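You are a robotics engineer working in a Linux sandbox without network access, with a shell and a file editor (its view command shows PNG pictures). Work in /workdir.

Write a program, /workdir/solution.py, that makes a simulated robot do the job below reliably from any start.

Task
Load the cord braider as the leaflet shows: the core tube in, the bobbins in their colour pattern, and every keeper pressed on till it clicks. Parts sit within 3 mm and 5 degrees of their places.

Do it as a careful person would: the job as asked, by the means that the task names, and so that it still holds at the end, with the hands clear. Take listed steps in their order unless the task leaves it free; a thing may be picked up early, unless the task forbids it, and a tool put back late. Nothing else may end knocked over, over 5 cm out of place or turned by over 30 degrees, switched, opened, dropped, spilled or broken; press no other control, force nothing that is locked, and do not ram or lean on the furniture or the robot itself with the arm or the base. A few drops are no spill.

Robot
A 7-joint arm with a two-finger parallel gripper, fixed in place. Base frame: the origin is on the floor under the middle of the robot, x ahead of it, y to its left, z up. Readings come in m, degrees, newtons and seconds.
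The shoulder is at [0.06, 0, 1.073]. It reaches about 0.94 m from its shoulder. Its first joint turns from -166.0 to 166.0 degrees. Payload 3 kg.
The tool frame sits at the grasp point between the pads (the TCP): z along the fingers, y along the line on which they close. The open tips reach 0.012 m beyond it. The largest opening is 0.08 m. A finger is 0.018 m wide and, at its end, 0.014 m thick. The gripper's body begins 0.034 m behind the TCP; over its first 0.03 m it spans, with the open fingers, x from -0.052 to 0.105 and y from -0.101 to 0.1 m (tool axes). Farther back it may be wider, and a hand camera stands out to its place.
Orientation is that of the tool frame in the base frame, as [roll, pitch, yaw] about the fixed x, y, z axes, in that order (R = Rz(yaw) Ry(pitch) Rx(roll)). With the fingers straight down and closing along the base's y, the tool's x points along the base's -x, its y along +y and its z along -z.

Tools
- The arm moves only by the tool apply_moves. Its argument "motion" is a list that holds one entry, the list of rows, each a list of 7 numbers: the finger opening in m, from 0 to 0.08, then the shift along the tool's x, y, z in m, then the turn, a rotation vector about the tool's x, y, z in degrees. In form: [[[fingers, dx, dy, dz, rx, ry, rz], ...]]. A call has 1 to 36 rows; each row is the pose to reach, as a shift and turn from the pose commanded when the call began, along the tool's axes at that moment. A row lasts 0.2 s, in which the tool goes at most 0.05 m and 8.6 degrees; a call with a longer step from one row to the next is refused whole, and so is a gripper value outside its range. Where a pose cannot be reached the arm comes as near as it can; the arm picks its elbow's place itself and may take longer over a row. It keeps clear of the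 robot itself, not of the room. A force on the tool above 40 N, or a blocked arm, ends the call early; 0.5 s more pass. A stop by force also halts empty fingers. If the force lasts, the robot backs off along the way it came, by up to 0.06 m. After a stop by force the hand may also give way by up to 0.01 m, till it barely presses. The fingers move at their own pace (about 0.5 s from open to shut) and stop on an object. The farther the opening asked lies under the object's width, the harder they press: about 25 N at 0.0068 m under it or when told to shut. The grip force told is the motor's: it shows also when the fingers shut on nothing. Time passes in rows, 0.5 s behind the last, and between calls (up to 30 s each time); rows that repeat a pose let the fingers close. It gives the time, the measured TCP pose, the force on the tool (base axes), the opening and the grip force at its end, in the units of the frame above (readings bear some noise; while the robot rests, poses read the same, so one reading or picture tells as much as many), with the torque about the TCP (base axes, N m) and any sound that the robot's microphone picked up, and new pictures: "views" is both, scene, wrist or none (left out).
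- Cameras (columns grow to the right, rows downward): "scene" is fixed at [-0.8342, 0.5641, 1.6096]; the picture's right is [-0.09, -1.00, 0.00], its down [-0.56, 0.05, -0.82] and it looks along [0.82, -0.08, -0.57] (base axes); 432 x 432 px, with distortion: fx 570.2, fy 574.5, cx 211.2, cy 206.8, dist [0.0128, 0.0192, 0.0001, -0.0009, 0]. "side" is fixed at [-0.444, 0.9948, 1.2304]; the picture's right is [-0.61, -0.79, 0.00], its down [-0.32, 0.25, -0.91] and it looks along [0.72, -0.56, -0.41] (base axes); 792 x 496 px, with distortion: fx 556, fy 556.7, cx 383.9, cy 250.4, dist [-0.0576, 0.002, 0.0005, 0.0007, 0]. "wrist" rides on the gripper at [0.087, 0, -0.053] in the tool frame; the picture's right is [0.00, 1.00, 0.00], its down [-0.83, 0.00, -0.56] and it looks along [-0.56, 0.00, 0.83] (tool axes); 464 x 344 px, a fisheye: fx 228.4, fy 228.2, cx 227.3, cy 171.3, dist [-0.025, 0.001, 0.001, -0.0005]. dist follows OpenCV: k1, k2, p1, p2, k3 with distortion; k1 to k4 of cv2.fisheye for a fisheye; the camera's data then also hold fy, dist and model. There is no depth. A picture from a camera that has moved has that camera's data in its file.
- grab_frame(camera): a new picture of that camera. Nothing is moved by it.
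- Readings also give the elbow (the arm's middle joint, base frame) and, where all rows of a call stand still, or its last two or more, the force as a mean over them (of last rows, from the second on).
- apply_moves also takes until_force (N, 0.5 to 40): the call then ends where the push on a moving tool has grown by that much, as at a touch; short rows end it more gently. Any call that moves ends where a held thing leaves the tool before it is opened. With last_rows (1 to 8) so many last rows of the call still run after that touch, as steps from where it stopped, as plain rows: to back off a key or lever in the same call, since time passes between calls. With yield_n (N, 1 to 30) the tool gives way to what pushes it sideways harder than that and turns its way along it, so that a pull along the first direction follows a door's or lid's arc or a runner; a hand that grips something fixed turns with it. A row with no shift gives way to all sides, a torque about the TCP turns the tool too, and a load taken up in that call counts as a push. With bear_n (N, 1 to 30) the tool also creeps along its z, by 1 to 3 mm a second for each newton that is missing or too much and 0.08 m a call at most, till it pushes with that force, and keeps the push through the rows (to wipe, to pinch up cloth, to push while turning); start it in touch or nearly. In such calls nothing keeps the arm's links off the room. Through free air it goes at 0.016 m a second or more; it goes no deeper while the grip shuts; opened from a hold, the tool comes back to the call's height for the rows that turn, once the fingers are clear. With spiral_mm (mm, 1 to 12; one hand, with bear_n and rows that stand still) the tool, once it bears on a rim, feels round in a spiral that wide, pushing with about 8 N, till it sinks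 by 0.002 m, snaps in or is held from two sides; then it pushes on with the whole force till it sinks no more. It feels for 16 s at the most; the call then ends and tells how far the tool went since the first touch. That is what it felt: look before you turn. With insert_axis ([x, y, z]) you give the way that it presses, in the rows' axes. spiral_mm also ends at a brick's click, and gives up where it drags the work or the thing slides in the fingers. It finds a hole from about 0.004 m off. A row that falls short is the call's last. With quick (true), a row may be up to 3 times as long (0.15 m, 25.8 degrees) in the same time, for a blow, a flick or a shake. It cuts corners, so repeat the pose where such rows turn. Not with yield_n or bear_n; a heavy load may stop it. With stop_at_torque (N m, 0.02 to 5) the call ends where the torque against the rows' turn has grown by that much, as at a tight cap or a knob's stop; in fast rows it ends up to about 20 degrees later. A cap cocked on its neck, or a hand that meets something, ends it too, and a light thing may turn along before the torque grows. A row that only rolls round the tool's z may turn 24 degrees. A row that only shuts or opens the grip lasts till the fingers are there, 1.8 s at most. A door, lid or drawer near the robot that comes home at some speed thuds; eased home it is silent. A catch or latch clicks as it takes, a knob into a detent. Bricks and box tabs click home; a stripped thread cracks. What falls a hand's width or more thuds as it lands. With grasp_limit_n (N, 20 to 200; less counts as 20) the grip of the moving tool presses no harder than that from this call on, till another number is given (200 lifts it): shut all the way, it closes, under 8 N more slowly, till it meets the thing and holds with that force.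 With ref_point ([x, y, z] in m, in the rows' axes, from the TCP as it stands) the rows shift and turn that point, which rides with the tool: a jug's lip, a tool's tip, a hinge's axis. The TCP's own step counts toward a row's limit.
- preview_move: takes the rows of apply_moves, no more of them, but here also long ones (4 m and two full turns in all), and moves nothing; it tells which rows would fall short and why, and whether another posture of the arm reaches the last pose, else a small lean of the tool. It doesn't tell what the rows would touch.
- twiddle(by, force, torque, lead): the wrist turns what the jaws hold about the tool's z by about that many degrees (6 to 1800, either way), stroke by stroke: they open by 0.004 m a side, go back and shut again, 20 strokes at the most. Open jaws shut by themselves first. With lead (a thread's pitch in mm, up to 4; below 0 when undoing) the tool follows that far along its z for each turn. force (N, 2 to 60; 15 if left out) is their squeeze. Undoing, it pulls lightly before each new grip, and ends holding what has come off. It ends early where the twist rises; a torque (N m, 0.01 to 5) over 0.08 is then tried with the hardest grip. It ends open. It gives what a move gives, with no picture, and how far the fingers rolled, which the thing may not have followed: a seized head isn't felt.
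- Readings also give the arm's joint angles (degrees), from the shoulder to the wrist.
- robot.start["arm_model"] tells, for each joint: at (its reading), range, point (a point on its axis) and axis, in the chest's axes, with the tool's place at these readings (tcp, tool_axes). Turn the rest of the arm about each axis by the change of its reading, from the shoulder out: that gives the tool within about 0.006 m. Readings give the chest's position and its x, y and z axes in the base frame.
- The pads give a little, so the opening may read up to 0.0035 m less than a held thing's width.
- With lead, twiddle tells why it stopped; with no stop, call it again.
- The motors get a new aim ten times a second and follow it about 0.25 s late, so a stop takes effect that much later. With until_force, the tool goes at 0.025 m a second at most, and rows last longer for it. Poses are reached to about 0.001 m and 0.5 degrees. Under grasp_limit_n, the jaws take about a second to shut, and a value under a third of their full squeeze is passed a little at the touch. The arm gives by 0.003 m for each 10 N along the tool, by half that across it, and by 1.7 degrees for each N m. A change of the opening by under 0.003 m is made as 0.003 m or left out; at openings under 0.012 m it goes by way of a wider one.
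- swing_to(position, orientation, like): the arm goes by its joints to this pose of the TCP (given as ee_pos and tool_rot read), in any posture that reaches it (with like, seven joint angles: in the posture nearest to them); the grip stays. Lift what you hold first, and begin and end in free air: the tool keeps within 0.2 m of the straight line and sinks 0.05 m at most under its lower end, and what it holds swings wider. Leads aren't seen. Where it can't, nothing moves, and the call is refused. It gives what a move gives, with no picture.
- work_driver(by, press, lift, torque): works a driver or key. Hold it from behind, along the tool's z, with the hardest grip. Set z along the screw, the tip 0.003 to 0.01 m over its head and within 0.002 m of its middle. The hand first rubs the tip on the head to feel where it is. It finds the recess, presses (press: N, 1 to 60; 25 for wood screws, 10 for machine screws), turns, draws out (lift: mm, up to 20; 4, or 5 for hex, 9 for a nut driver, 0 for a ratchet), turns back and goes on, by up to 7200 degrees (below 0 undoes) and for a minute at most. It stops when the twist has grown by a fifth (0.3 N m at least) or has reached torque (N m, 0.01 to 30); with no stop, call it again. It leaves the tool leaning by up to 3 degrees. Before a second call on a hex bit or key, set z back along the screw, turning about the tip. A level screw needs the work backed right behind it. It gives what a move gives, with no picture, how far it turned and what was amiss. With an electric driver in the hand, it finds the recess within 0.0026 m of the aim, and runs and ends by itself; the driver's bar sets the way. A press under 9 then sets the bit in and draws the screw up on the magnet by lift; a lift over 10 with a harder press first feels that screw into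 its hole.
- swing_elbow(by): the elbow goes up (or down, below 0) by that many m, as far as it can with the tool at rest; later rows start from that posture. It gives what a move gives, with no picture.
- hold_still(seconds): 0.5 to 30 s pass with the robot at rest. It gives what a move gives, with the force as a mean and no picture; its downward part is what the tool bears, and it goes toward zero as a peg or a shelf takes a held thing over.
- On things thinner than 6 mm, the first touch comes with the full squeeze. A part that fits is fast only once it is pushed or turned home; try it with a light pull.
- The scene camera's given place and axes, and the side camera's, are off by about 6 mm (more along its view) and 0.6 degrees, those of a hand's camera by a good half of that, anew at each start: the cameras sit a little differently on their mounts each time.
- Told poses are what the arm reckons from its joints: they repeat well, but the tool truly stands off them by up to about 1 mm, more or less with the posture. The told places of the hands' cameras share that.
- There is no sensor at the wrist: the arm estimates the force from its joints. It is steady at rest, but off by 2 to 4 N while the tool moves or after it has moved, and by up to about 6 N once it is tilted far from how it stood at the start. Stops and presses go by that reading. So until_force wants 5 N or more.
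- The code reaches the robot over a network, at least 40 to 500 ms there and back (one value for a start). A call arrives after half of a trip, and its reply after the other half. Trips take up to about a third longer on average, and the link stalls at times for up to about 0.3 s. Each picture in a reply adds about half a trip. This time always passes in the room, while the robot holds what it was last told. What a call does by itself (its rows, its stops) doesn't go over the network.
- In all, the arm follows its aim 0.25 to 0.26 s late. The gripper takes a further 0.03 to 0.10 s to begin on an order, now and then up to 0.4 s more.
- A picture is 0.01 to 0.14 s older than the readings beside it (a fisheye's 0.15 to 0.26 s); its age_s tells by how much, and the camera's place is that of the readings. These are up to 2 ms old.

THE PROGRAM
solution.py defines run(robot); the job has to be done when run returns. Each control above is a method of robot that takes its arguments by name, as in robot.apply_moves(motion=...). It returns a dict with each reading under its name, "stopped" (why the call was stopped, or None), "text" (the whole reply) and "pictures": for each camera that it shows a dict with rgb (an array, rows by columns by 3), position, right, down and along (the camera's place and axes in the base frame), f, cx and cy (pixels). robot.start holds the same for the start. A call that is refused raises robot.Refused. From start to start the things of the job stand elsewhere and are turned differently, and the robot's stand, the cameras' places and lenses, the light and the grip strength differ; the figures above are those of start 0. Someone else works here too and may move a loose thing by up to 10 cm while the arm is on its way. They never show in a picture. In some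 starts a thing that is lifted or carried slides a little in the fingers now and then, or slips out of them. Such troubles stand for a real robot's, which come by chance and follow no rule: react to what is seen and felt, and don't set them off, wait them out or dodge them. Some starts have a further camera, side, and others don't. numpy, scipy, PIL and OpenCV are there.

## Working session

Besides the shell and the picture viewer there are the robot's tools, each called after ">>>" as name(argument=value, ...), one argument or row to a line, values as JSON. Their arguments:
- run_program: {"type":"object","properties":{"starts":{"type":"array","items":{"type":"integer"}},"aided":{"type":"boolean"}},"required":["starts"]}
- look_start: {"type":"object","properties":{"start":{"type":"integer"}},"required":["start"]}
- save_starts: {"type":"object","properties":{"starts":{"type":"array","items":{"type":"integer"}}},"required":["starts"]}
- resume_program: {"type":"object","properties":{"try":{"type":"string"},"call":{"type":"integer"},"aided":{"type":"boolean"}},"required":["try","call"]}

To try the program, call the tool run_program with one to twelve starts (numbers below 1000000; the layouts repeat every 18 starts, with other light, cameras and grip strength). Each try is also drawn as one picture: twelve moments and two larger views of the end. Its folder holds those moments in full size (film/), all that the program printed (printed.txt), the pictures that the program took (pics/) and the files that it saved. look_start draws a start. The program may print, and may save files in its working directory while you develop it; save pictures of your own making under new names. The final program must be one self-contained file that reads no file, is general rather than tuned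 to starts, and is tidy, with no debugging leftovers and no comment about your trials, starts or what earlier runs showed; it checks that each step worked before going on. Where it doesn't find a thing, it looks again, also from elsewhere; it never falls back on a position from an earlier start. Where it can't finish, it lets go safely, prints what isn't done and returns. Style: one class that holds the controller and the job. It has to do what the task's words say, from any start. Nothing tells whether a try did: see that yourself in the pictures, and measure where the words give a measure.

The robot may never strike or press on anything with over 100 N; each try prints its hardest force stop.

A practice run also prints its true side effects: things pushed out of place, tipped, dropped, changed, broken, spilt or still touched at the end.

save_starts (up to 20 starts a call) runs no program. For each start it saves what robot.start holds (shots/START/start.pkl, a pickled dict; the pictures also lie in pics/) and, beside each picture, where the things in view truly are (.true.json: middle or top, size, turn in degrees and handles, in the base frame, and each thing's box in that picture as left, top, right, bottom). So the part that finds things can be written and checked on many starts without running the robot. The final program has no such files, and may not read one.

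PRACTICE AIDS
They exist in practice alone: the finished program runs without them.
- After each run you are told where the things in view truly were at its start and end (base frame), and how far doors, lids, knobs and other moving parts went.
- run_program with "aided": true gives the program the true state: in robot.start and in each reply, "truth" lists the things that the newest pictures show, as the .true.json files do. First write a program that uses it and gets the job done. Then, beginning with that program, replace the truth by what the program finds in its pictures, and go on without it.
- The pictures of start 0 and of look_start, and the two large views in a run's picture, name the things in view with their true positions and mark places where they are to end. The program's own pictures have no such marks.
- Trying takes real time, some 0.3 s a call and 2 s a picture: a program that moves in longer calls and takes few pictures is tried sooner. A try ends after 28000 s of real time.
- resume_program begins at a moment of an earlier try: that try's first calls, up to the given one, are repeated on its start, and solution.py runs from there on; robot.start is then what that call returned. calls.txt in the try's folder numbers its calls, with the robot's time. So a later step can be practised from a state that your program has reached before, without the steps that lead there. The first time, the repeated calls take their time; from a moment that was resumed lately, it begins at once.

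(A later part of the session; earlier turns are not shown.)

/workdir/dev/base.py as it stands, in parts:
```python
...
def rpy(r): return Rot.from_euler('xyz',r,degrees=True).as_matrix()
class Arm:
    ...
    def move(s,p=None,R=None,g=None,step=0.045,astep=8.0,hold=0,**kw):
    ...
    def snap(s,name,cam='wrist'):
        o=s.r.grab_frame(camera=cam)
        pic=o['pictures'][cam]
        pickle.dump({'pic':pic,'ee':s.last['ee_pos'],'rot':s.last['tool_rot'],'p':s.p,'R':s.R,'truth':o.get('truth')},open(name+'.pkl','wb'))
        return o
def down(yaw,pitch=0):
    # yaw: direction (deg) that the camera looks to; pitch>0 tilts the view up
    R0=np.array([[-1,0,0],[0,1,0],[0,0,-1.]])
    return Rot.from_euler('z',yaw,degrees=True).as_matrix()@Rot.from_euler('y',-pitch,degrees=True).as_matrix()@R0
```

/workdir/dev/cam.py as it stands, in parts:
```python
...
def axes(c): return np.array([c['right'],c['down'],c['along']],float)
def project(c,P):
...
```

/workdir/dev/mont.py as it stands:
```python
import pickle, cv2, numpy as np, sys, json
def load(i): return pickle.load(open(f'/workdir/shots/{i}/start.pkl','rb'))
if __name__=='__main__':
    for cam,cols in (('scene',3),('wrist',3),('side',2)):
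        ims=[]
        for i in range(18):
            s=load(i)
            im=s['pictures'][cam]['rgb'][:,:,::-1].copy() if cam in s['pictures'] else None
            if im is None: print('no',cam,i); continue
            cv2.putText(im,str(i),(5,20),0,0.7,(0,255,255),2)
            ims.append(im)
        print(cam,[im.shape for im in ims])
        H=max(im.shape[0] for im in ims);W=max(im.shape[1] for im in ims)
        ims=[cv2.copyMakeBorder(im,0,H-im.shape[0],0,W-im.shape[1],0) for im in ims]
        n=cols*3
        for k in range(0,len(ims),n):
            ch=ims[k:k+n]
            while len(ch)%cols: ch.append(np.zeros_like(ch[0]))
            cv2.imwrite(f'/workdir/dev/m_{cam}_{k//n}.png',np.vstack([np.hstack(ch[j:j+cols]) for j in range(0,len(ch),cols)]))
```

View /workdir/dev/a.png

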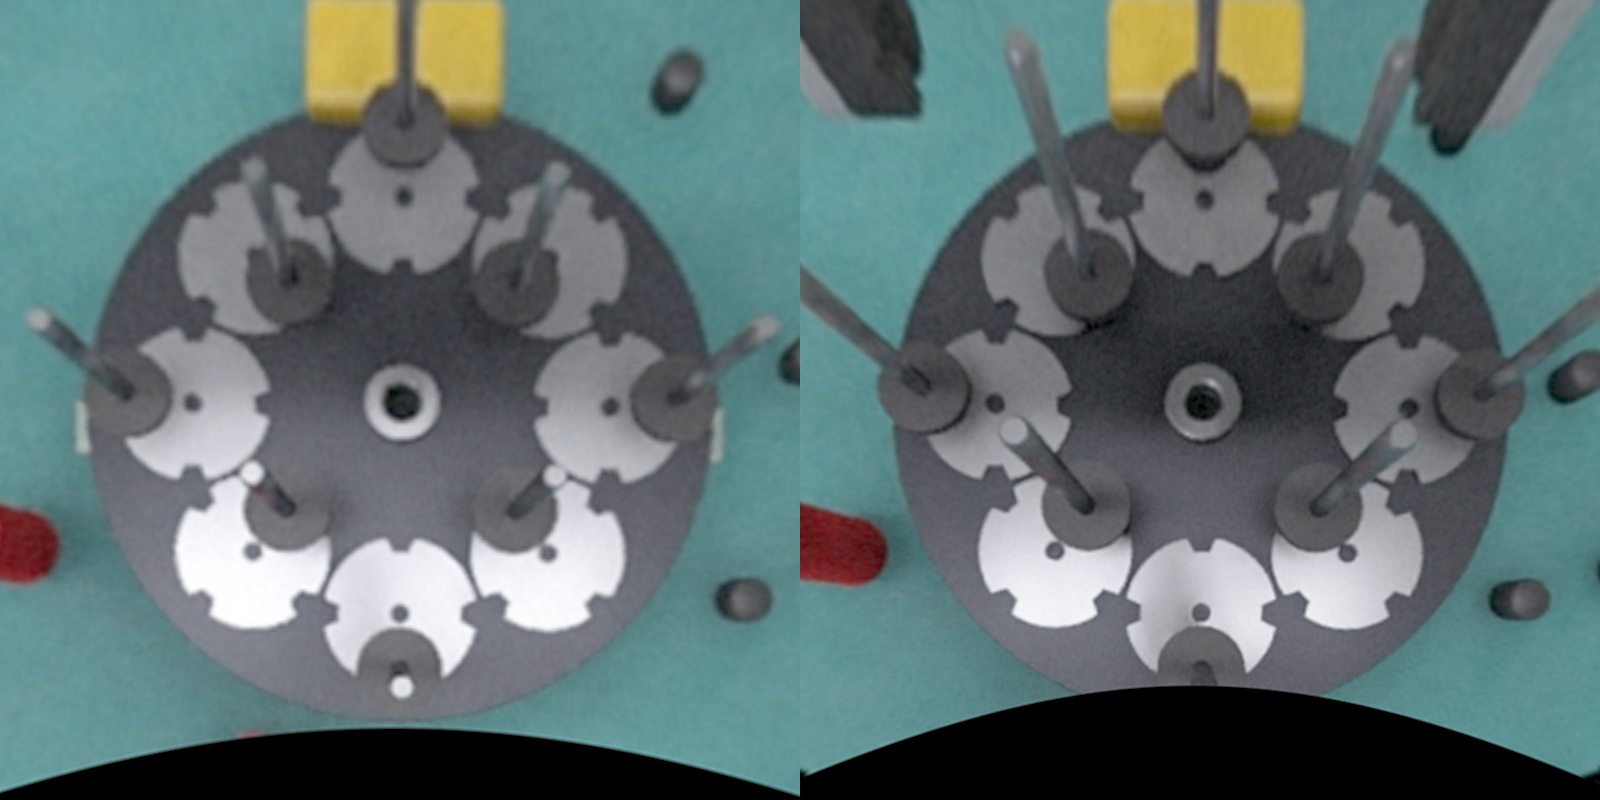

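View /workdir/dev/b.png

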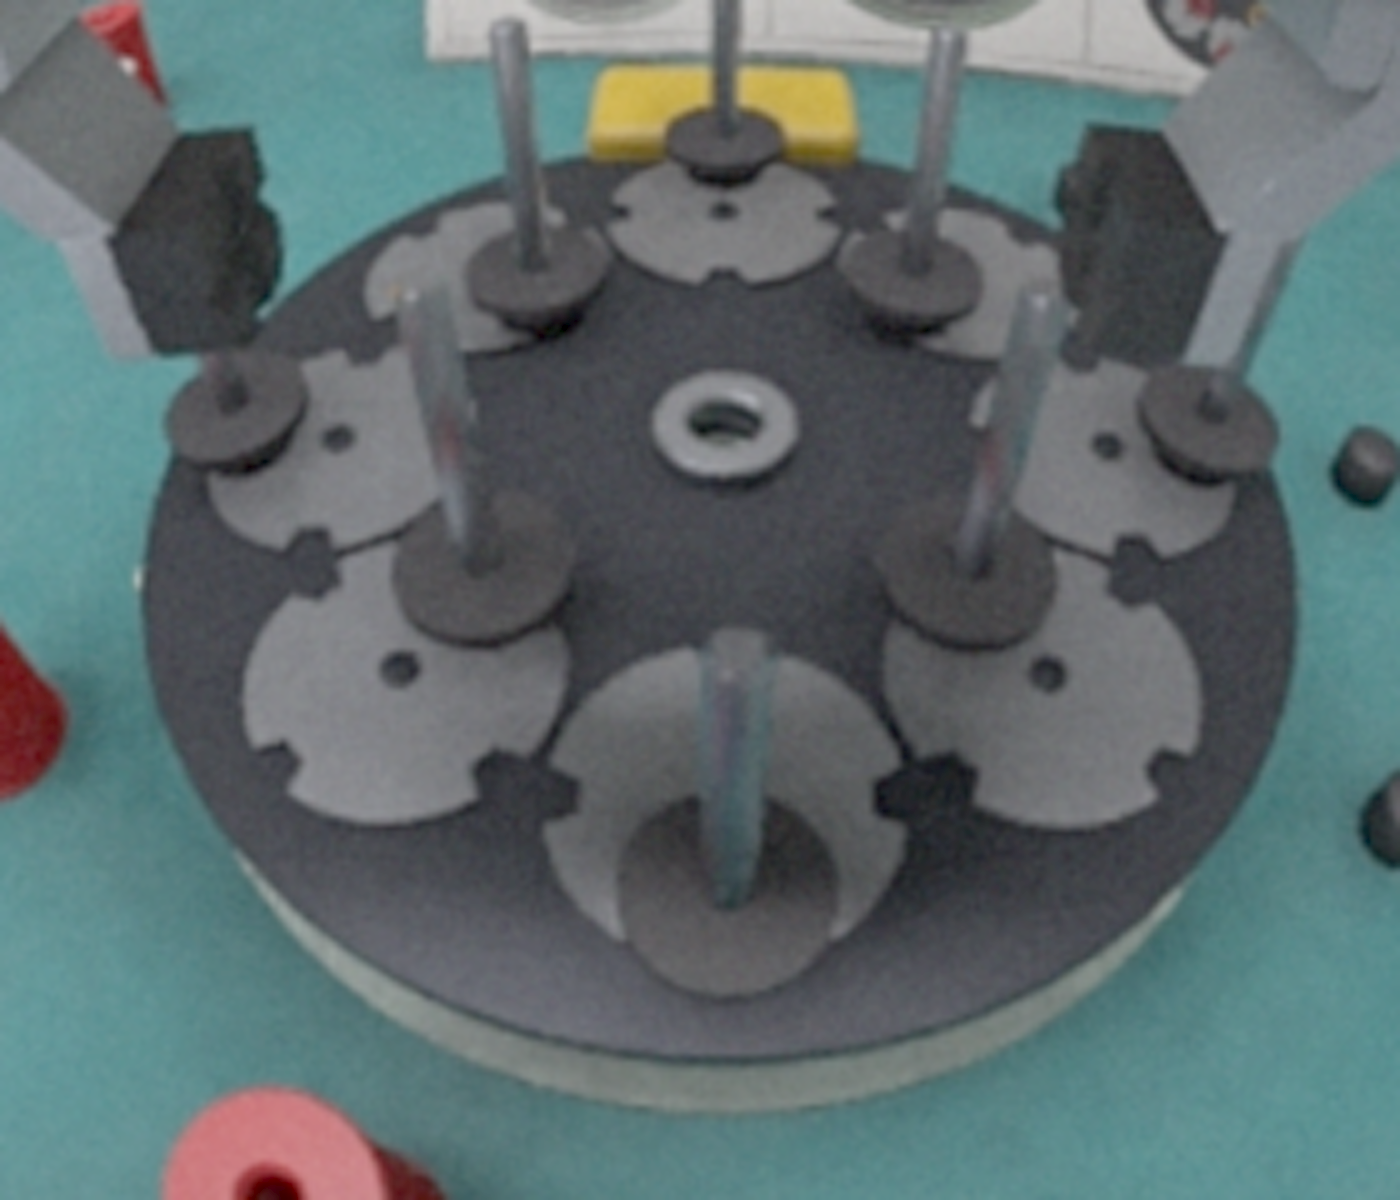

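```bash
cd /workdir && cat dev/base.py > solution.py && cat >> solution.py <<'EOF'
def run(robot):
    a=Arm(robot)
    C=np.array([0.2976,0.4772,0.788])
    cam=np.array([0.087,0,-0.053])
    k=0
    for yaw,pitch in ((0,0),(45,0),(90,0),(135,0),(180,0),(225,0),(225,-25),(150,-25),(45,-25),(-30,-25),(45,20)):
        R=down(yaw,pitch)
        for z in (0.98,0.91):
            a.move([C[0],C[1],z+0.02*(pitch!=0)],R,hold=2); a.snap(f'c{k}'); k+=1
            print(yaw,pitch,a.last['joint angles'],a.last['ee_pos'],a.last['tool_rot'])
    R=down(45)
    a.move([C[0],C[1],1.0],R)
    for name,P,zs in (('keeper',[0.508,0.188],(0.87,0.80,0.77)),('tube',[0.602,0.298],(0.90,0.86,0.83)),('bob',[0.138,0.558],(0.90,0.85,0.81))):
        R=down(45 if name!='bob' else 135+20)
        if name=='bob': R=down(-20)
        if name=='keeper': R=down(30)
        a.move([P[0],P[1],0.95],R)
        for i,z in enumerate(zs):
            o=a.move([P[0],P[1],z],R,hold=2); a.snap(f'{name}{i}'); print(name,o['stopped'])
        a.move([P[0],P[1],0.95],R)
        q=np.array([P[0],P[1],0.9])+(R@cam)*np.array([-1,-1,0])*0.6
        a.move(q,R,hold=2); a.snap(f'{name}3')
        a.move([P[0],P[1],0.95],R)
    a.move([0.45,0.2,0.9],down(45))
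    for g in (0.08,0.04,0.02,0.0):
        o=a.move(g=g,hold=4); a.snap(f'g{int(g*1000)}'); a.snap(f'gs{int(g*1000)}','side'); print(o['opening'],o['finger_force'])
EOF
```

```text
(no output)
```

>>> run_program(
  starts=[0],
)

```text
start 0: the program ran to its end; ended at 136 s after 91 calls; force stops 0; side effects: none; picture: runs/005_start0/film.png
truly, at the start (base frame, m): red bobbin middle [0.028, 0.603, 0.766], turned 7.0 degrees; gold bobbin middle [-0.022, 0.679, 0.766], turned -35.0 degrees; red bobbin middle [0.138, 0.558, 0.766], turned 116.0 degrees; white bobbin middle [0.27, 0.773, 0.766], turned 148.0 degrees; red bobbin middle [0.3, 0.84, 0.766], turned -144.0 degrees; red bobbin middle [0.142, 0.406, 0.766], turned -125.0 degrees; gold bobbin middle [0.065, 0.837, 0.766], turned -92.0 degrees; red bobbin middle [0.08, 0.745, 0.766], turned -165.0 degrees; brass core tube middle [0.602, 0.298, 0.775], turned -45.0 degrees; bobbin keeper middle [0.505, 0.497, 0.748], turned -147.0 degrees; bobbin keeper middle [0.508, 0.188, 0.748], turned -46.0 degrees; bobbin keeper middle [0.692, 0.301, 0.748], turned 161.0 degrees; bobbin keeper middle [0.608, 0.183, 0.748], turned -7.0 degrees; bobbin keeper middle [0.656, 0.211, 0.748], turned 30.0 degrees; bobbin keeper middle [0.41, 0.276, 0.748], turned 50.0 degrees; bobbin keeper middle [0.459, 0.363, 0.748], turned -97.0 degrees
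truly, at the end (base frame, m): red bobbin middle [0.028, 0.603, 0.766], turned 7.0 degrees; gold bobbin middle [-0.022, 0.679, 0.766], turned -35.0 degrees; red bobbin middle [0.138, 0.558, 0.766], turned 116.0 degrees; white bobbin middle [0.27, 0.773, 0.766], turned 148.0 degrees; red bobbin middle [0.3, 0.84, 0.766], turned -144.0 degrees; red bobbin middle [0.142, 0.406, 0.766], turned -125.0 degrees; gold bobbin middle [0.065, 0.837, 0.766], turned -92.0 degrees; red bobbin middle [0.08, 0.745, 0.766], turned -165.0 degrees; brass core tube middle [0.602, 0.298, 0.775], turned -45.0 degrees; bobbin keeper middle [0.505, 0.497, 0.748], turned -147.0 degrees; bobbin keeper middle [0.508, 0.188, 0.748], turned -46.0 degrees; bobbin keeper middle [0.692, 0.301, 0.748], turned 161.0 degrees; bobbin keeper middle [0.608, 0.183, 0.748], turned -7.0 degrees; bobbin keeper middle [0.656, 0.211, 0.748], turned 30.0 degrees; bobbin keeper middle [0.41, 0.276, 0.748], turned 50.0 degrees; bobbin keeper middle [0.459, 0.363, 0.748], turned -97.0 degrees
0 0 [68.3, 4.1, -4.8, 127.9, 0.5, 48.0, 63.3] [0.2976, 0.4776, 0.9798] [-180.0, 0.0, 179.9]
0 0 [67.5, 11.2, -4.0, 130.5, 1.3, 38.3, 62.7] [0.2974, 0.4771, 0.9103] [-180.0, 0.0, 179.9]
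45 0 [63.5, 4.1, 0.1, 127.8, -0.1, 48.2, 18.5] [0.2973, 0.4776, 0.9801] [-179.9, -0.1, -134.9]
45 0 [66.7, 11.2, -3.2, 130.4, 0.9, 38.5, 17.9] [0.2975, 0.4774, 0.9102] [-179.9, -0.1, -134.9]
90 0 [62.6, 3.8, 1.0, 128.2, -0.1, 47.7, -26.4] [0.2972, 0.477, 0.9803] [-179.9, 0.3, -90.0]
90 0 [62.0, 11.2, 1.6, 130.5, -0.6, 38.3, -26.0] [0.2976, 0.4776, 0.91] [-179.9, 0.1, -90.0]
135 0 [57.7, 3.9, 5.9, 128.1, -0.5, 47.8, -71.1] [0.2974, 0.477, 0.98] [-179.9, 0.1, -45.0]
135 0 [57.2, 11.2, 6.3, 130.6, -2.0, 38.2, -70.1] [0.2977, 0.4772, 0.9099] [-179.9, 0.1, -45.0]
180 0 [52.8, 4.0, 10.8, 128.1, -1.0, 47.7, -115.7] [0.2972, 0.4774, 0.9803] [-179.8, -0.1, -0.1]
180 0 [57.2, 11.2, 6.3, 130.7, -1.9, 38.0, -115.0] [0.2977, 0.4772, 0.9097] [-179.8, -0.1, -0.1]
225 0 [52.7, 4.0, 11.0, 128.1, -1.1, 47.8, -160.6] [0.2972, 0.4775, 0.9802] [-180.0, -0.2, 45.0]
225 0 [52.4, 11.3, 11.1, 130.7, -3.7, 38.1, -158.8] [0.2974, 0.4768, 0.9099] [-180.0, -0.2, 45.0]
225 -25 [51.9, -4.2, 11.0, 143.2, -22.8, 18.3, -141.5] [0.2972, 0.4775, 0.9999] [179.8, -25.2, 44.9]
225 -25 [50.1, 5.6, 9.5, 142.6, -44.4, 10.4, -123.2] [0.2973, 0.4772, 0.9302] [179.8, -25.2, 44.9]
150 -25 [57.2, 5.3, 13.7, 123.5, -30.2, 60.1, -61.9] [0.2967, 0.4775, 0.9995] [179.9, -25.1, -29.9]
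150 -25 [62.0, 11.7, 7.9, 125.9, -34.0, 52.3, -56.8] [0.2975, 0.477, 0.9305] [-180.0, -25.1, -29.9]
45 -25 [58.6, 15.9, 2.9, 105.7, 5.9, 82.5, 14.3] [0.2974, 0.4775, 1.0002] [-179.8, -24.8, -134.9]
45 -25 [60.8, 20.9, 0.6, 109.4, 6.6, 73.8, 13.0] [0.2975, 0.4773, 0.9296] [-179.8, -24.8, -134.8]
-30 -25 [59.0, 3.7, -2.2, 125.9, 30.8, 56.0, 67.9] [0.2975, 0.4773, 1.0001] [180.0, -25.0, 150.2]
-30 -25 [58.5, 10.5, -0.9, 128.1, 34.8, 48.2, 62.4] [0.2979, 0.4771, 0.9303] [179.9, -25.0, 150.2]
45 20 [61.5, -3.7, 2.4, 140.7, -15.2, 24.7, 31.7] [0.2967, 0.4772, 1.0001] [-179.9, 20.1, -134.9]
45 20 [60.2, 5.3, 1.9, 142.1, -24.5, 14.8, 39.8] [0.2971, 0.4774, 0.93] [-179.9, 20.0, -135.0]
keeper None
keeper None
keeper None
tube None
tube None
tube None
bob None
bob None
bob None
0.08 0.1
0.04 0.1
0.02 0.2
0.0 19.8
```

```bash
cd /workdir && cat > dev/v3.py <<'EOF'
import sys; sys.path.insert(0,'/workdir/dev')
from cam import *; import pickle
D='/workdir/runs/005_start0/'
L=lambda n: pickle.load(open(D+n+'.pkl','rb'))['pic']
g=lambda im:(255*(im/255.)**0.7).astype(np.uint8)
rows=[np.hstack([L(f'{n}{i}')['rgb'] for i in range(4)]) for n in ('keeper','tube','bob')]
rows.append(np.hstack([L(f'g{i}')['rgb'] for i in (80,40,20,0)]))
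cv2.imwrite('/workdir/dev/a.png',g(np.vstack(rows))[:,:,::-1])
EOF
python3 dev/v3.py
```

```text
(no output)
```

View /workdir/dev/a.png

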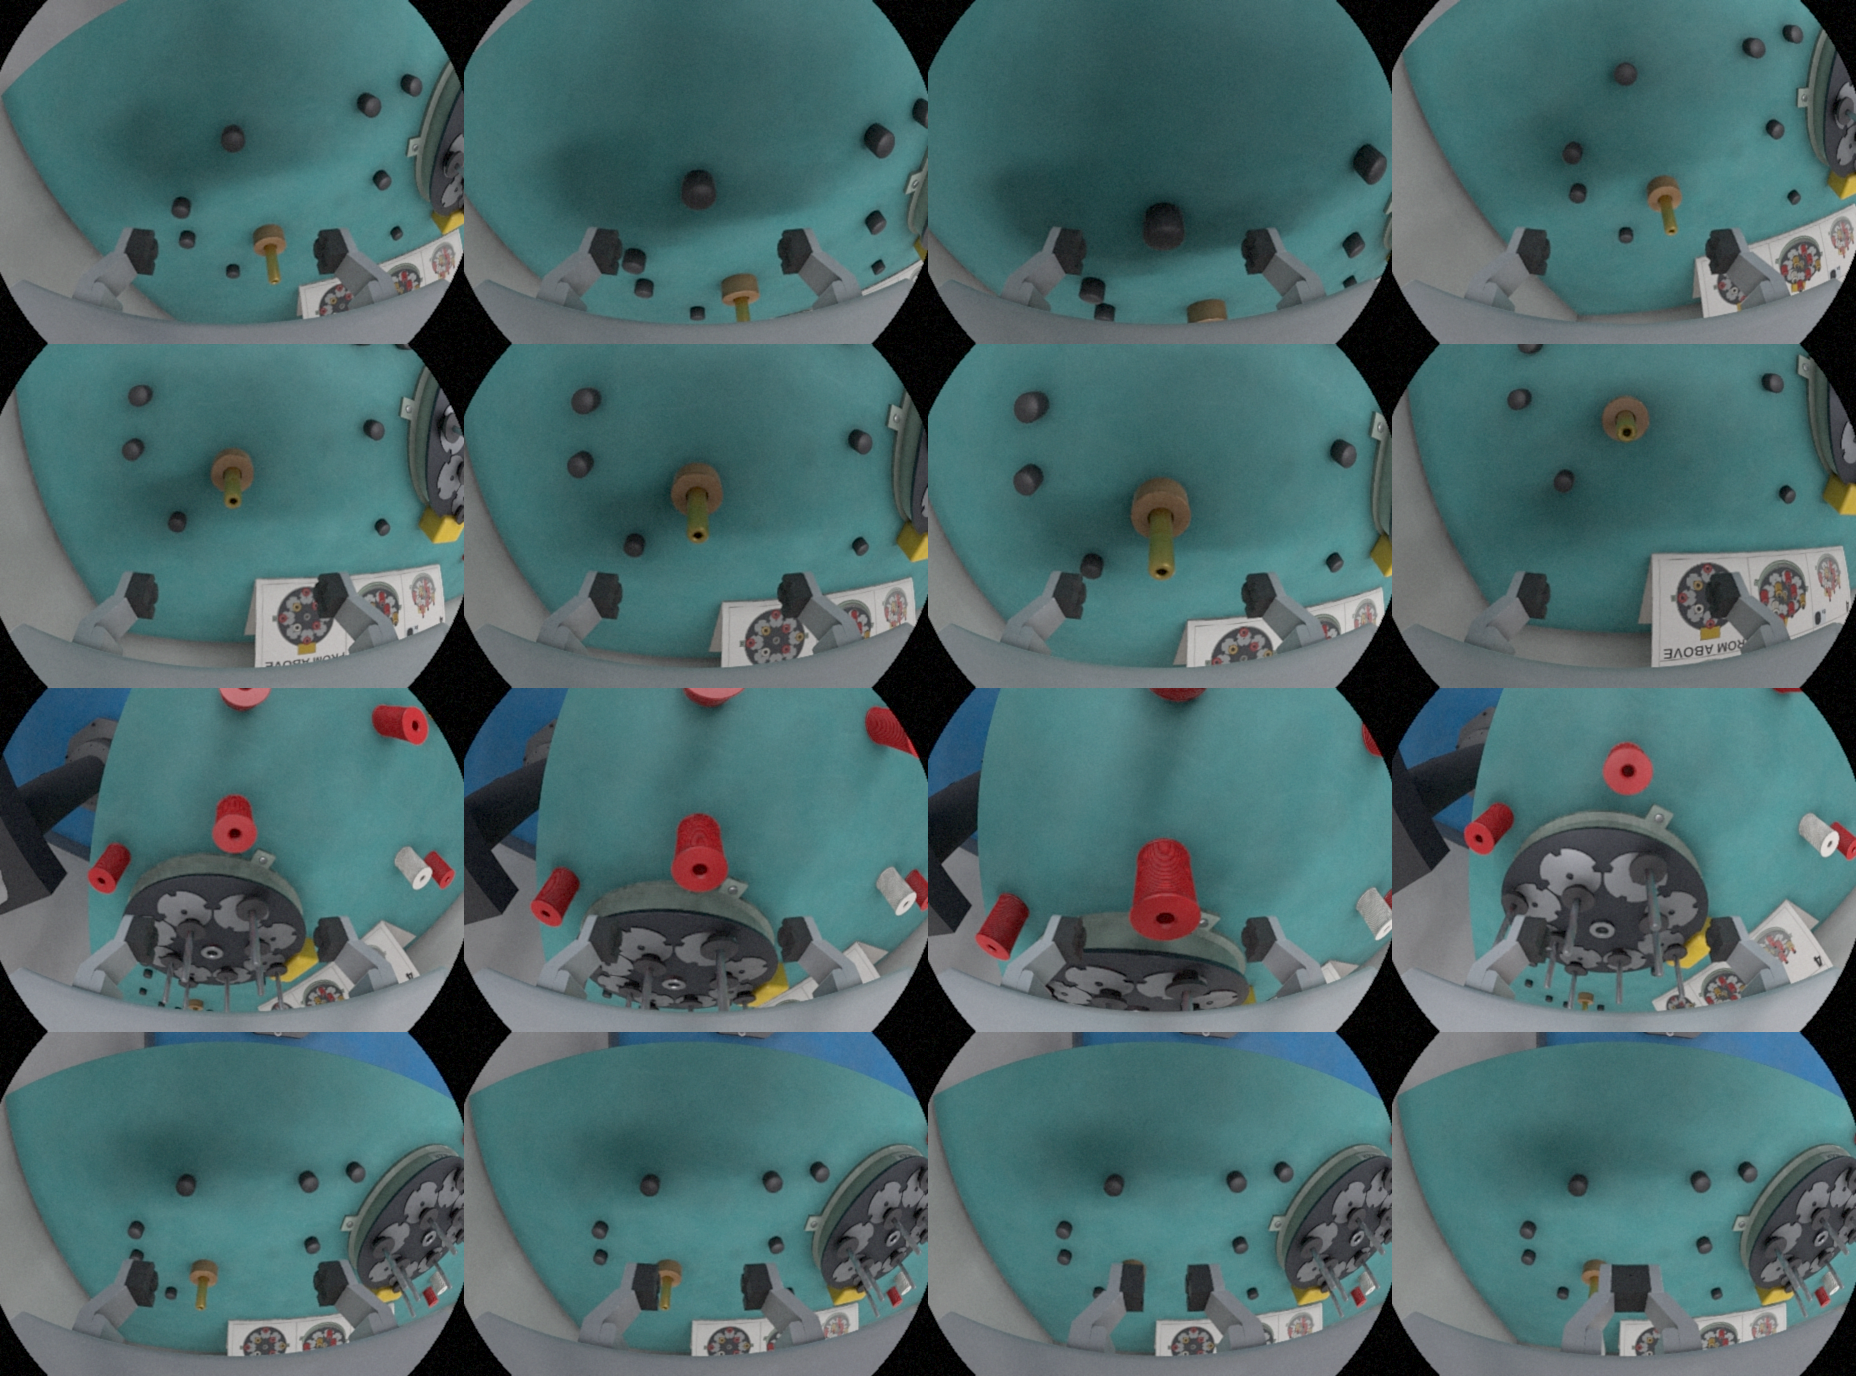

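```bash
cd /workdir && cat > dev/v3.py <<'EOF'
import sys; sys.path.insert(0,'/workdir/dev')
from cam import *; import pickle
D='/workdir/runs/005_start0/'
L=lambda n: pickle.load(open(D+n+'.pkl','rb'))['pic']
g=lambda im:(255*(im/255.)**0.5).astype(np.uint8)
def crop(n,u,v,s=50,k=5): return cv2.resize(L(n)['rgb'][v-s:v+s,u-s:u+s],None,fx=k,fy=k,interpolation=cv2.INTER_CUBIC)[::-1,::-1]
r1=np.hstack([crop('keeper2',235,226),crop('keeper2',413,165),crop('tube2',233,188,62,4.032)[:500,:500]])
r2=np.hstack([crop('bob2',237,200,62,4.032)[:500,:500],crop('g0',240,262),crop('g20',240,262)])
cv2.imwrite('/workdir/dev/a.png',g(np.vstack([r1,r2]))[:,:,::-1])
EOF
python3 dev/v3.py
```

```text
(no output)
```

View /workdir/dev/a.png

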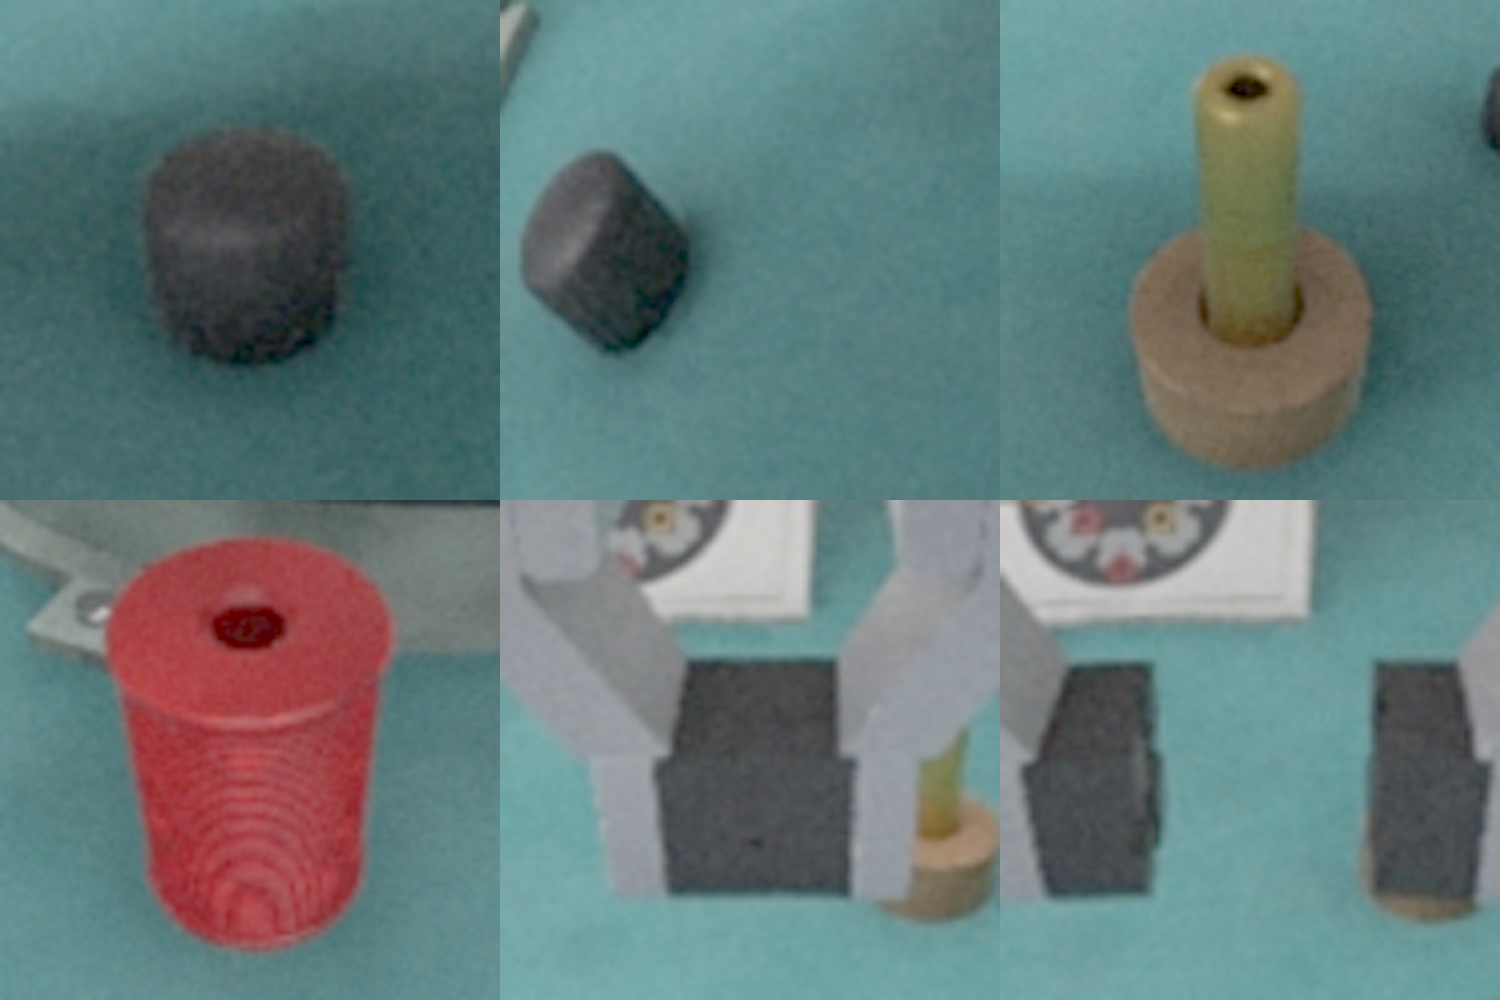

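```bash
cd /workdir && cat > dev/ba.py <<'EOF'
import sys; sys.path.insert(0,'/workdir/dev')
from cam import *; import pickle
from scipy.spatial.transform import Rotation as Rot
from scipy.optimize import least_squares
from scipy.ndimage import map_coordinates, gaussian_filter
D='/workdir/runs/005_start0/'
L=lambda n: pickle.load(open(D+n+'.pkl','rb'))
views=[L(f'c{k}') for k in range(22)]
def moved(c,x):
    c=dict(c); A=axes(c); u,_,vt=np.linalg.svd(A); A=u@vt
    c['position']=np.array(c['position'])+x[:3]@A
    A=Rot.from_rotvec(x[3:6]).as_matrix().T@A
    c['right'],c['down'],c['along']=A
    return c
# model samples: (kind, k, angle)
def circles(sh):
    Rg,rg,rh,rr,zr,rd,zd,Ro,Ri,rc,zc=sh[:11]
    C=[]
    for k in range(8):
        a=k*np.pi/4; u=np.array([np.cos(a),np.sin(a)])
        t=np.radians([b+q*90 for q in range(4) for b in np.arange(16,75,6)])+a
        C.append((*(Rg*u),0,rg,t,-1,0))
        C.append((*(Rg*u),0,rh,np.arange(8)*np.pi/4,1,1))
        C.append((*((Ri if k%2 else Ro)*u),zc,rc,np.arange(24)*np.pi/12,1,4))
    C.append((0,0,zr,rr,np.arange(24)*np.pi/12,-1,2))
    C.append((0,0,zd,rd,np.arange(90)*np.pi/45,1,3))
    P=[];N=[];S=[];K=[]
    for x,y,z,r,t,s,kind in C:
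        n=np.stack([np.cos(t),np.sin(t),0*t],1); P.append(np.array([x,y,z])+r*n); N.append(n); S+= [s]*len(t); K+=[kind]*len(t)
    return np.vstack(P),np.vstack(N),np.array(S),np.array(K)
def world(b,P): return P@Rot.from_euler('z',b[3]).as_matrix().T+b[:3]
def visible(c,b,sh,P,K):
    o=Rot.from_euler('z',-b[3]).as_matrix()@(c['position']-b[:3]); ok=np.ones(len(P),bool)
    for k in range(8):
        a=k*np.pi/4; q=(sh[8] if k%2 else sh[7])*np.array([np.cos(a),np.sin(a)])
        for z,r in [(sh[10],sh[9]+.002),(sh[10]/2,0.014)]+[(z,0.006) for z in np.arange(0.016,0.09,0.004)]:
            t=(z-P[:,2])/(o[2]-P[:,2]); X=P[:,:2]+t[:,None]*(o[:2]-P[:,:2])
            ok&=~((np.linalg.norm(X-q,axis=1)<r)&(t>1e-3))
    return ok
def search(gray,uv,n,sgn,w):
    t=np.arange(-w-1,w+1.01,0.5); q=uv[:,None]+t[None,:,None]*n[:,None]
    v=map_coordinates(gray,[q[...,1],q[...,0]],order=1)
    d=(v[:,2:]-v[:,:-2])*sgn[:,None]; i=np.clip(d.argmax(1),1,d.shape[1]-2); r=np.arange(len(d))
    a,b,c=d[r,i-1],d[r,i],d[r,i+1]
    off=t[1:-1][i]+0.5*np.clip((a-c)/(2*(a-2*b+c)-1e-9),-1,1)
    return off,np.where((b>=a)&(b>=c),b,0)
if __name__=='__main__':
    sh=np.array([0.084,0.031,0.0035,0.0155,0.002,0.125,-0.002,0.106,0.062,0.017,0.012])
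    b=np.array([0.2976,0.4772,0.785,np.radians(45)])
    grays=[gaussian_filter(v['pic']['rgb'].astype(float).mean(2),0.6) for v in views]
    he=np.zeros(6); loc=np.zeros((len(views),6)); intr=np.zeros(4); bias=0
    def cam(i,he,loc,intr):
        c=moved(moved(views[i]['pic'],he),loc); c['f']+=intr[0];c['fy']+=intr[1];c['cx']+=intr[2];c['cy']+=intr[3]; return c
    for it,w in enumerate((7,6,5,4,3,2,2,2)):
        obs=[]
        P,N,S,K=circles(sh)
        for i in range(len(views)):
            c=cam(i,he,loc[i],intr); uv=project(c,world(b,P))
            T=np.stack([-N[:,1],N[:,0],N[:,2]],1)
            tt=project(c,world(b,P+1e-4*T))-uv; n=np.stack([tt[:,1],-tt[:,0]],1); n/=np.linalg.norm(n,axis=1)[:,None]
            n*=np.sign(((project(c,world(b,P+1e-4*N))-uv)*n).sum(1))[:,None]
            off,st=search(grays[i],uv,n,S,w)
            ok=visible(c,b,sh,P,K)&(st>5)&(uv[:,1]>4)&(uv[:,1]<222)&(uv[:,0]>40)&(uv[:,0]<420)
            if it<3: ok&=(K==0)|(K==2)
            obs.append((ok,(uv+off[:,None]*n)[ok],n[ok]))
        free=it>=4
        def res(x,split=False):
            P=circles(x[10:21])[0]; W=world(x[:4],P); r=[]
            lc=x[26:].reshape(-1,6) if free else loc
            for i,(ok,q,n) in enumerate(obs):
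                r.append(((project(cam(i,x[4:10],lc[i],x[21:25]),W[ok])-q)*n).sum(1)+x[25]*S[ok])
            if split: return r
            r.append(x[21:25]*(0.3 if free else 30)); r.append((x[10:21]-sh)*(300 if it<3 else 1))
            r.append((lc*np.array([1000]*3+[300]*3)*1.0).ravel())
            return np.concatenate(r)
        x0=np.r_[b,he,sh,intr,bias]
        if free: x0=np.r_[x0,loc.ravel()]
        s=least_squares(res,x0,loss='cauchy' if it>2 else 'soft_l1',f_scale=0.5,x_scale='jac',max_nfev=8)
        x=s.x; b,he,sh,intr,bias=x[:4],x[4:10],x[10:21],x[21:25],x[25]
        if free: loc=x[26:].reshape(-1,6)
        r=res(x,True)
        print(it,'mad',np.round(np.median(np.abs(np.concatenate(r))),3),'b',b[:3].round(4),np.degrees(b[3]).round(2),'he',(he[:3]*1e3).round(2),np.degrees(he[3:]).round(2),'sh',(sh*1e3).round(2),intr.round(2),round(bias,2),flush=True)
    for i in range(len(views)): print(i,len(r[i]),np.median(np.abs(r[i])).round(2),(loc[i,:3]*1e3).round(2),np.degrees(loc[i,3:]).round(2))
    pickle.dump((b,he,sh,intr,loc),open('/workdir/dev/ba.pkl','wb'))
EOF
time python3 dev/ba.py; python3 -c "
import sys; sys.path.insert(0,'dev')
from cam import *; from mont import load
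for i in range(0,18,2):
    s=load(i);c=s['pictures']['wrist'];A=np.array(s['arm_model']['tool_axes'])
    print(i,(A@(c['position']-s['ee_pos'])).round(4),(A@c['along']).round(4),(A@c['right']).round(4),c['f'],c['fy'],c['cx'],c['cy'],c['dist'])
"
```

```text
0 mad 0.398 b [0.302  0.4732 0.7832] 44.75 he [-3.3   1.09 -2.76] [-0.26 -0.3  -0.39] sh [ 84.96  30.95   3.5   14.41   4.13 125.    -2.   106.    62.    17.
  12.  ] [-0.   -0.    0.15 -0.15] 0.07
1 mad 0.135 b [0.3027 0.473  0.7833] 44.84 he [-4.43  1.63 -3.01] [-0.3  -0.1  -0.46] sh [ 85.07  31.13   3.5   14.68   4.37 125.    -2.   106.    62.    17.
  12.  ] [ 0.01 -0.01  0.29  0.09] -0.1
2 mad 0.136 b [0.3027 0.473  0.7833] 44.84 he [-4.42  1.63 -3.01] [-0.28 -0.17 -0.47] sh [ 85.05  31.13   3.5   14.69   4.34 125.    -2.   106.    62.    17.
  12.  ] [ 0.01 -0.01  0.    0.02] -0.1
3 mad 0.199 b [0.3027 0.473  0.7834] 44.84 he [-4.42  1.65 -2.92] [-0.28 -0.17 -0.47] sh [ 85.02  31.14   3.76  14.7    4.52 126.54   2.72 106.94  62.62  17.3
  11.31] [ 0.06 -0.    0.    0.  ] -0.07
4 mad 0.149 b [0.3026 0.473  0.7836] 44.73 he [-3.91  1.56 -3.7 ] [-0.16  0.08 -0.35] sh [ 84.62  31.11   3.68  14.75   4.35 129.54  -4.5  106.94  62.3   17.27
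  10.24] [ 1.58  1.53  1.48 -0.41] 0.03
5 mad 0.143 b [0.3026 0.473  0.7835] 44.75 he [-3.9   1.52 -3.61] [-0.18  0.12 -0.38] sh [ 84.66  31.11   3.69  14.75   4.36 129.61  -4.45 107.    62.3   17.28
  10.19] [ 1.47  1.42  1.63 -0.37] 0.03
6 mad 0.143 b [0.3026 0.473  0.7835] 44.75 he [-3.91  1.51 -3.63] [-0.18  0.11 -0.37] sh [ 84.65  31.11   3.69  14.75   4.36 129.6   -4.46 106.99  62.3   17.28
  10.18] [ 1.51  1.47  1.58 -0.37] 0.03
7 mad 0.144 b [0.3026 0.473  0.7835] 44.75 he [-3.9   1.51 -3.62] [-0.18  0.12 -0.37] sh [ 84.65  31.11   3.69  14.75   4.36 129.6   -4.45 106.99  62.3   17.28
  10.18] [ 1.5   1.45  1.61 -0.38] 0.03
0 482 0.14 [ 0.02 -0.07 -0.14] [ 0.03  0.01 -0.01]
1 451 0.14 [0.06 0.09 0.12] [ 0.06 -0.05 -0.04]
2 453 0.14 [-0.1  -0.39  0.01] [ 0.01 -0.01  0.02]
3 421 0.15 [0.05 0.26 0.15] [ 0.04  0.   -0.01]
4 471 0.14 [-0.04 -0.13 -0.24] [ 0.01 -0.02  0.03]
5 458 0.14 [-0.08  0.06 -0.03] [ 0.04 -0.02  0.01]
6 462 0.14 [ 0.15  0.   -0.12] [ 0.02 -0.03  0.01]
7 439 0.15 [ 0.05  0.23 -0.01] [ 0.02  0.   -0.01]
8 481 0.14 [-0.07 -0.01 -0.29] [-0.01  0.03  0.04]
9 460 0.12 [-0.16  0.22  0.05] [0.01 0.01 0.01]
10 452 0.13 [-0.03 -0.15 -0.15] [-0.    0.01  0.03]
11 430 0.14 [-0.05 -0.1  -0.01] [-0.02 -0.   -0.04]
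12 402 0.16 [0.1  0.04 0.01] [-0.06  0.03 -0.02]
13 343 0.16 [-0.16  0.09  0.25] [-0.07 -0.02 -0.02]
14 421 0.15 [ 0.17  0.   -0.21] [-0.04  0.03  0.01]
15 359 0.13 [ 0.17  0.   -0.15] [-0.03  0.02 -0.02]
16 395 0.18 [ 0.04 -0.05  0.21] [-0.02  0.02 -0.02]
17 328 0.16 [ 0.04 -0.05  0.18] [-0.03 -0.02 -0.01]
18 377 0.16 [ 0.   -0.08  0.07] [-0.04 -0.01  0.  ]
19 314 0.14 [ 0.09 -0.03  0.11] [-0.04 -0.    0.02]
20 335 0.13 [-0.16 -0.21 -0.08] [ 0.08 -0.    0.01]
21 364 0.15 [-0.09  0.25  0.27] [0.15 0.   0.  ]
0 [ 0.0872  0.0013 -0.0531] [-5.633e-01 -1.000e-04  8.263e-01] [1.e-04 1.e+00 1.e-04] 228.4 228.2 227.3 171.3 [-0.025   0.001   0.001  -0.0005]
2 [ 0.086  -0.0008 -0.0534] [-5.621e-01  1.000e-04  8.271e-01] [ 5.e-04  1.e+00 -0.e+00] 228.4 228.2 227.3 171.3 [-0.025   0.001   0.001  -0.0005]
4 [ 0.087  -0.0012 -0.0532] [-5.644e-01  7.000e-04  8.256e-01] [1.7e-03 1.0e+00 4.0e-04] 228.4 228.2 227.3 171.3 [-0.025   0.001   0.001  -0.0005]
6 [ 0.0868  0.0014 -0.0531] [-0.5623  0.0009  0.8269] [1.9e-03 1.0e+00 3.0e-04] 228.4 228.2 227.3 171.3 [-0.025   0.001   0.001  -0.0005]
8 [ 0.0875  0.0009 -0.0528] [-5.623e-01  6.000e-04  8.269e-01] [ 1.1e-03  1.0e+00 -1.0e-04] 228.4 228.2 227.3 171.3 [-0.025   0.001   0.001  -0.0005]
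10 [ 0.0859 -0.0011 -0.0532] [-0.5622 -0.      0.827 ] [7.e-04 1.e+00 5.e-04] 228.4 228.2 227.3 171.3 [-0.025   0.001   0.001  -0.0005]
12 [ 0.0876 -0.0007 -0.0534] [-5.635e-01 -1.000e-04  8.261e-01] [-4.e-04  1.e+00 -2.e-04] 228.4 228.2 227.3 171.3 [-0.025   0.001   0.001  -0.0005]
14 [ 0.0853 -0.0003 -0.0533] [-5.624e-01 -4.000e-04  8.269e-01] [-1.5e-03  1.0e+00 -5.0e-04] 228.4 228.2 227.3 171.3 [-0.025   0.001   0.001  -0.0005]
16 [ 0.0862 -0.0015 -0.0533] [-5.617e-01  8.000e-04  8.274e-01] [2.6e-03 1.0e+00 8.0e-04] 228.4 228.2 227.3 171.3 [-0.025   0.001   0.001  -0.0005]
real	0m16.520s
user	0m21.541s
sys	0m0.402s
```

```bash
cd /workdir && python3 -c "
import sys; sys.path.insert(0,'dev')
from cam import *; from base import rpy; import pickle
from scipy.spatial.transform import Rotation as Rot
D='runs/005_start0/'
for n in [f'c{k}' for k in range(22)]+['keeper2','tube2','bob2','g0']:
    v=pickle.load(open(D+n+'.pkl','rb'));c=v['pic'];R=rpy(v['rot'])
    print(n,(R.T@(c['position']-v['ee'])*1e3).round(1),(R.T@c['along']).round(4),(R.T@c['right']).round(4),'cmd err',((v['ee']-v['p'])*1e3).round(1),c['age_s'])
from mont import load
for i in list(range(18,37)):
    s=load(i);c=s['pictures']['wrist'];A=np.array(s['arm_model']['tool_axes'])
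    print(i,(A@(c['position']-s['ee_pos'])).round(4),c['f'],c['fy'],c['cx'],c['cy'],c['dist'],s['pictures']['scene']['f'])
"; cat runs/005_start0/calls.txt | head -8 | cut -c1-300
```

```text
c0 [ 87.    1.1 -53.2] [-5.631e-01  2.000e-04  8.265e-01] [-6.e-04  1.e+00 -6.e-04] cmd err [ 0.   0.4 -0.2] 0.163
c1 [ 86.8   1.1 -53.2] [-5.631e-01  3.000e-04  8.264e-01] [-4.e-04  1.e+00 -7.e-04] cmd err [-0.2 -0.1  0.3] 0.185
c2 [ 85.9   1.2 -53.2] [-0.5632 -0.0009  0.8263] [-1.e-04  1.e+00  1.e-03] cmd err [-0.3  0.4  0.1] 0.159
c3 [ 86.    1.1 -53.2] [-0.5632 -0.0014  0.8263] [-3.0e-04  1.0e+00  1.3e-03] cmd err [-0.1  0.2  0.2] 0.171
c4 [ 85.2   0.4 -53.2] [-0.5615 -0.002   0.8276] [0.     1.     0.0024] cmd err [-0.4 -0.2  0.3] 0.161
c5 [ 85.2   0.6 -53.4] [-0.5618 -0.0009  0.8274] [0.    1.    0.001] cmd err [0.  0.4 0. ] 0.186
c6 [ 85.5  -0.5 -53.1] [-0.561  -0.001   0.8279] [-3.e-04  1.e+00  1.e-03] cmd err [-0.2 -0.2  0. ] 0.189
c7 [ 85.4  -0.6 -53.3] [-0.5608 -0.0012  0.8279] [-8.e-04  1.e+00  1.e-03] cmd err [ 0.1  0.  -0.1] 0.178
c8 [ 86.3  -1.4 -52.7] [-5.618e-01  2.000e-04  8.273e-01] [5.e-04 1.e+00 3.e-04] cmd err [-0.4  0.2  0.3] 0.182
c9 [ 86.4  -1.1 -53.4] [-5.618e-01  1.000e-04  8.273e-01] [1.e-04 1.e+00 0.e+00] cmd err [ 0.1  0.  -0.3] 0.18
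c10 [ 87.2  -1.  -53.1] [-5.617e-01  8.000e-04  8.272e-01] [-4.0e-04  1.0e+00 -1.2e-03] cmd err [-0.4  0.3  0.2] 0.173
c11 [ 87.1  -1.3 -53.4] [-0.5616  0.0011  0.8274] [-7.0e-04  1.0e+00 -1.7e-03] cmd err [-0.2 -0.4 -0.1] 0.162
c12 [ 87.   -1.5 -52.8] [-0.5623  0.0009  0.8269] [ 1.2e-03  1.0e+00 -3.0e-04] cmd err [-0.4  0.3 -0.1] 0.163
c13 [ 86.7  -1.3 -53.1] [-0.5618  0.0014  0.8274] [ 9.e-04  1.e+00 -1.e-03] cmd err [-0.3  0.   0.2] 0.178
c14 [ 85.8  -1.  -53.6] [-0.5617 -0.0014  0.8274] [1.0e-04 1.0e+00 1.8e-03] cmd err [-0.9  0.3 -0.5] 0.163
c15 [ 85.5  -1.  -53.5] [-5.616e-01 -5.000e-04  8.274e-01] [-3.e-04  1.e+00  4.e-04] cmd err [-0.1 -0.2  0.5] 0.165
c16 [ 86.    1.2 -53.6] [-5.624e-01 -4.000e-04  8.270e-01] [7.e-04 1.e+00 9.e-04] cmd err [-0.2  0.3  0.2] 0.182
c17 [ 86.1   1.2 -53.6] [-5.626e-01 -6.000e-04  8.268e-01] [-1.e-03  1.e+00  1.e-04] cmd err [-0.1  0.1 -0.4] 0.178
c18 [ 87.2   0.9 -52.9] [-0.5629  0.0014  0.8265] [ 4.0e-04  1.0e+00 -1.5e-03] cmd err [-0.1  0.1  0.1] 0.19
c19 [ 87.6   0.9 -53.1] [-5.634e-01 -4.000e-04  8.262e-01] [4.e-04 1.e+00 6.e-04] cmd err [ 0.3 -0.1  0.3] 0.171
c20 [ 86.2   1.5 -53. ] [-0.5621 -0.0022  0.8271] [-0.0011  1.      0.0019] cmd err [-0.9  0.   0.1] 0.173
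c21 [ 86.1   1.1 -53.1] [-0.5634 -0.001   0.8261] [3.0e-04 1.0e+00 1.5e-03] cmd err [-0.5  0.2  0. ] 0.158
keeper2 [ 86.3   1.3 -53.2] [-5.630e-01 -7.000e-04  8.265e-01] [-5.e-04  1.e+00  5.e-04] cmd err [0.2 0.1 0.1] 0.182
tube2 [ 85.9   1.1 -53.1] [-5.624e-01 -7.000e-04  8.269e-01] [-6.e-04  1.e+00  5.e-04] cmd err [-0.6  0.4  0.5] 0.18
bob2 [ 87.4   1.1 -53.2] [-0.5634  0.      0.826 ] [-5.e-04  1.e+00 -3.e-04] cmd err [0.4 0.5 0. ] 0.178
g0 [ 85.7   1.1 -53.3] [-0.5625 -0.0013  0.8269] [-5.0e-04  1.0e+00  1.2e-03] cmd err [-0.1  0.1 -0.2] 0.165
18 [ 0.0856  0.0002 -0.0529] 228.4 228.2 227.3 171.3 [-0.025   0.001   0.001  -0.0005] 594.7
19 [ 0.0852  0.0005 -0.0531] 228.4 228.2 227.3 171.3 [-0.025   0.001   0.001  -0.0005] 594.7
20 [ 0.0856 -0.0006 -0.0532] 228.4 228.2 227.3 171.3 [-0.025   0.001   0.001  -0.0005] 556.3
21 [ 0.0874 -0.0013 -0.0531] 228.4 228.2 227.3 171.3 [-0.025   0.001   0.001  -0.0005] 490.4
22 [ 0.0855  0.0006 -0.0534] 228.4 228.2 227.3 171.3 [-0.025   0.001   0.001  -0.0005] 447.8
23 [ 0.0875 -0.0002 -0.0529] 228.4 228.2 227.3 171.3 [-0.025   0.001   0.001  -0.0005] 452.7
24 [ 0.0878 -0.0008 -0.053 ] 228.4 228.2 227.3 171.3 [-0.025   0.001   0.001  -0.0005] 480.9
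25 [ 0.0871  0.0013 -0.0532] 228.4 228.2 227.3 171.3 [-0.025   0.001   0.001  -0.0005] 528.8
26 [ 0.0851 -0.0001 -0.0529] 228.4 228.2 227.3 171.3 [-0.025   0.001   0.001  -0.0005] 464.8
27 [ 0.0853  0.0003 -0.0531] 228.4 228.2 227.3 171.3 [-0.025   0.001   0.001  -0.0005] 588.0
28 [ 0.086  -0.0011 -0.0532] 228.4 228.2 227.3 171.3 [-0.025   0.001   0.001  -0.0005] 594.7
29 [ 0.0859 -0.0004 -0.0532] 228.4 228.2 227.3 171.3 [-0.025   0.001   0.001  -0.0005] 594.7
30 [ 0.0875 -0.0014 -0.0532] 228.4 228.2 227.3 171.3 [-0.025   0.001   0.001  -0.0005] 594.7
31 [ 0.0868 -0.0014 -0.0529] 228.4 228.2 227.3 171.3 [-0.025   0.001   0.001  -0.0005] 407.3
32 [ 0.088  -0.001  -0.0531] 228.4 228.2 227.3 171.3 [-0.025   0.001   0.001  -0.0005] 476.3
33 [ 0.0857 -0.0001 -0.0533] 228.4 228.2 227.3 171.3 [-0.025   0.001   0.001  -0.0005] 453.9
34 [ 0.0877  0.0007 -0.0531] 228.4 228.2 227.3 171.3 [-0.025   0.001   0.001  -0.0005] 594.7
35 [ 0.0859  0.0014 -0.0528] 228.4 228.2 227.3 171.3 [-0.025   0.001   0.001  -0.0005] 585.8
36 [ 0.0869  0.001  -0.0534] 228.4 228.2 227.3 171.3 [-0.025   0.001   0.001  -0.0005] 594.7
1 2.2 s apply_moves
2 2.7 s grab_frame
3 4.7 s apply_moves
4 5.2 s grab_frame
5 8.0 s apply_moves
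6 8.4 s grab_frame
7 10.5 s apply_moves
8 10.9 s grab_frame
```

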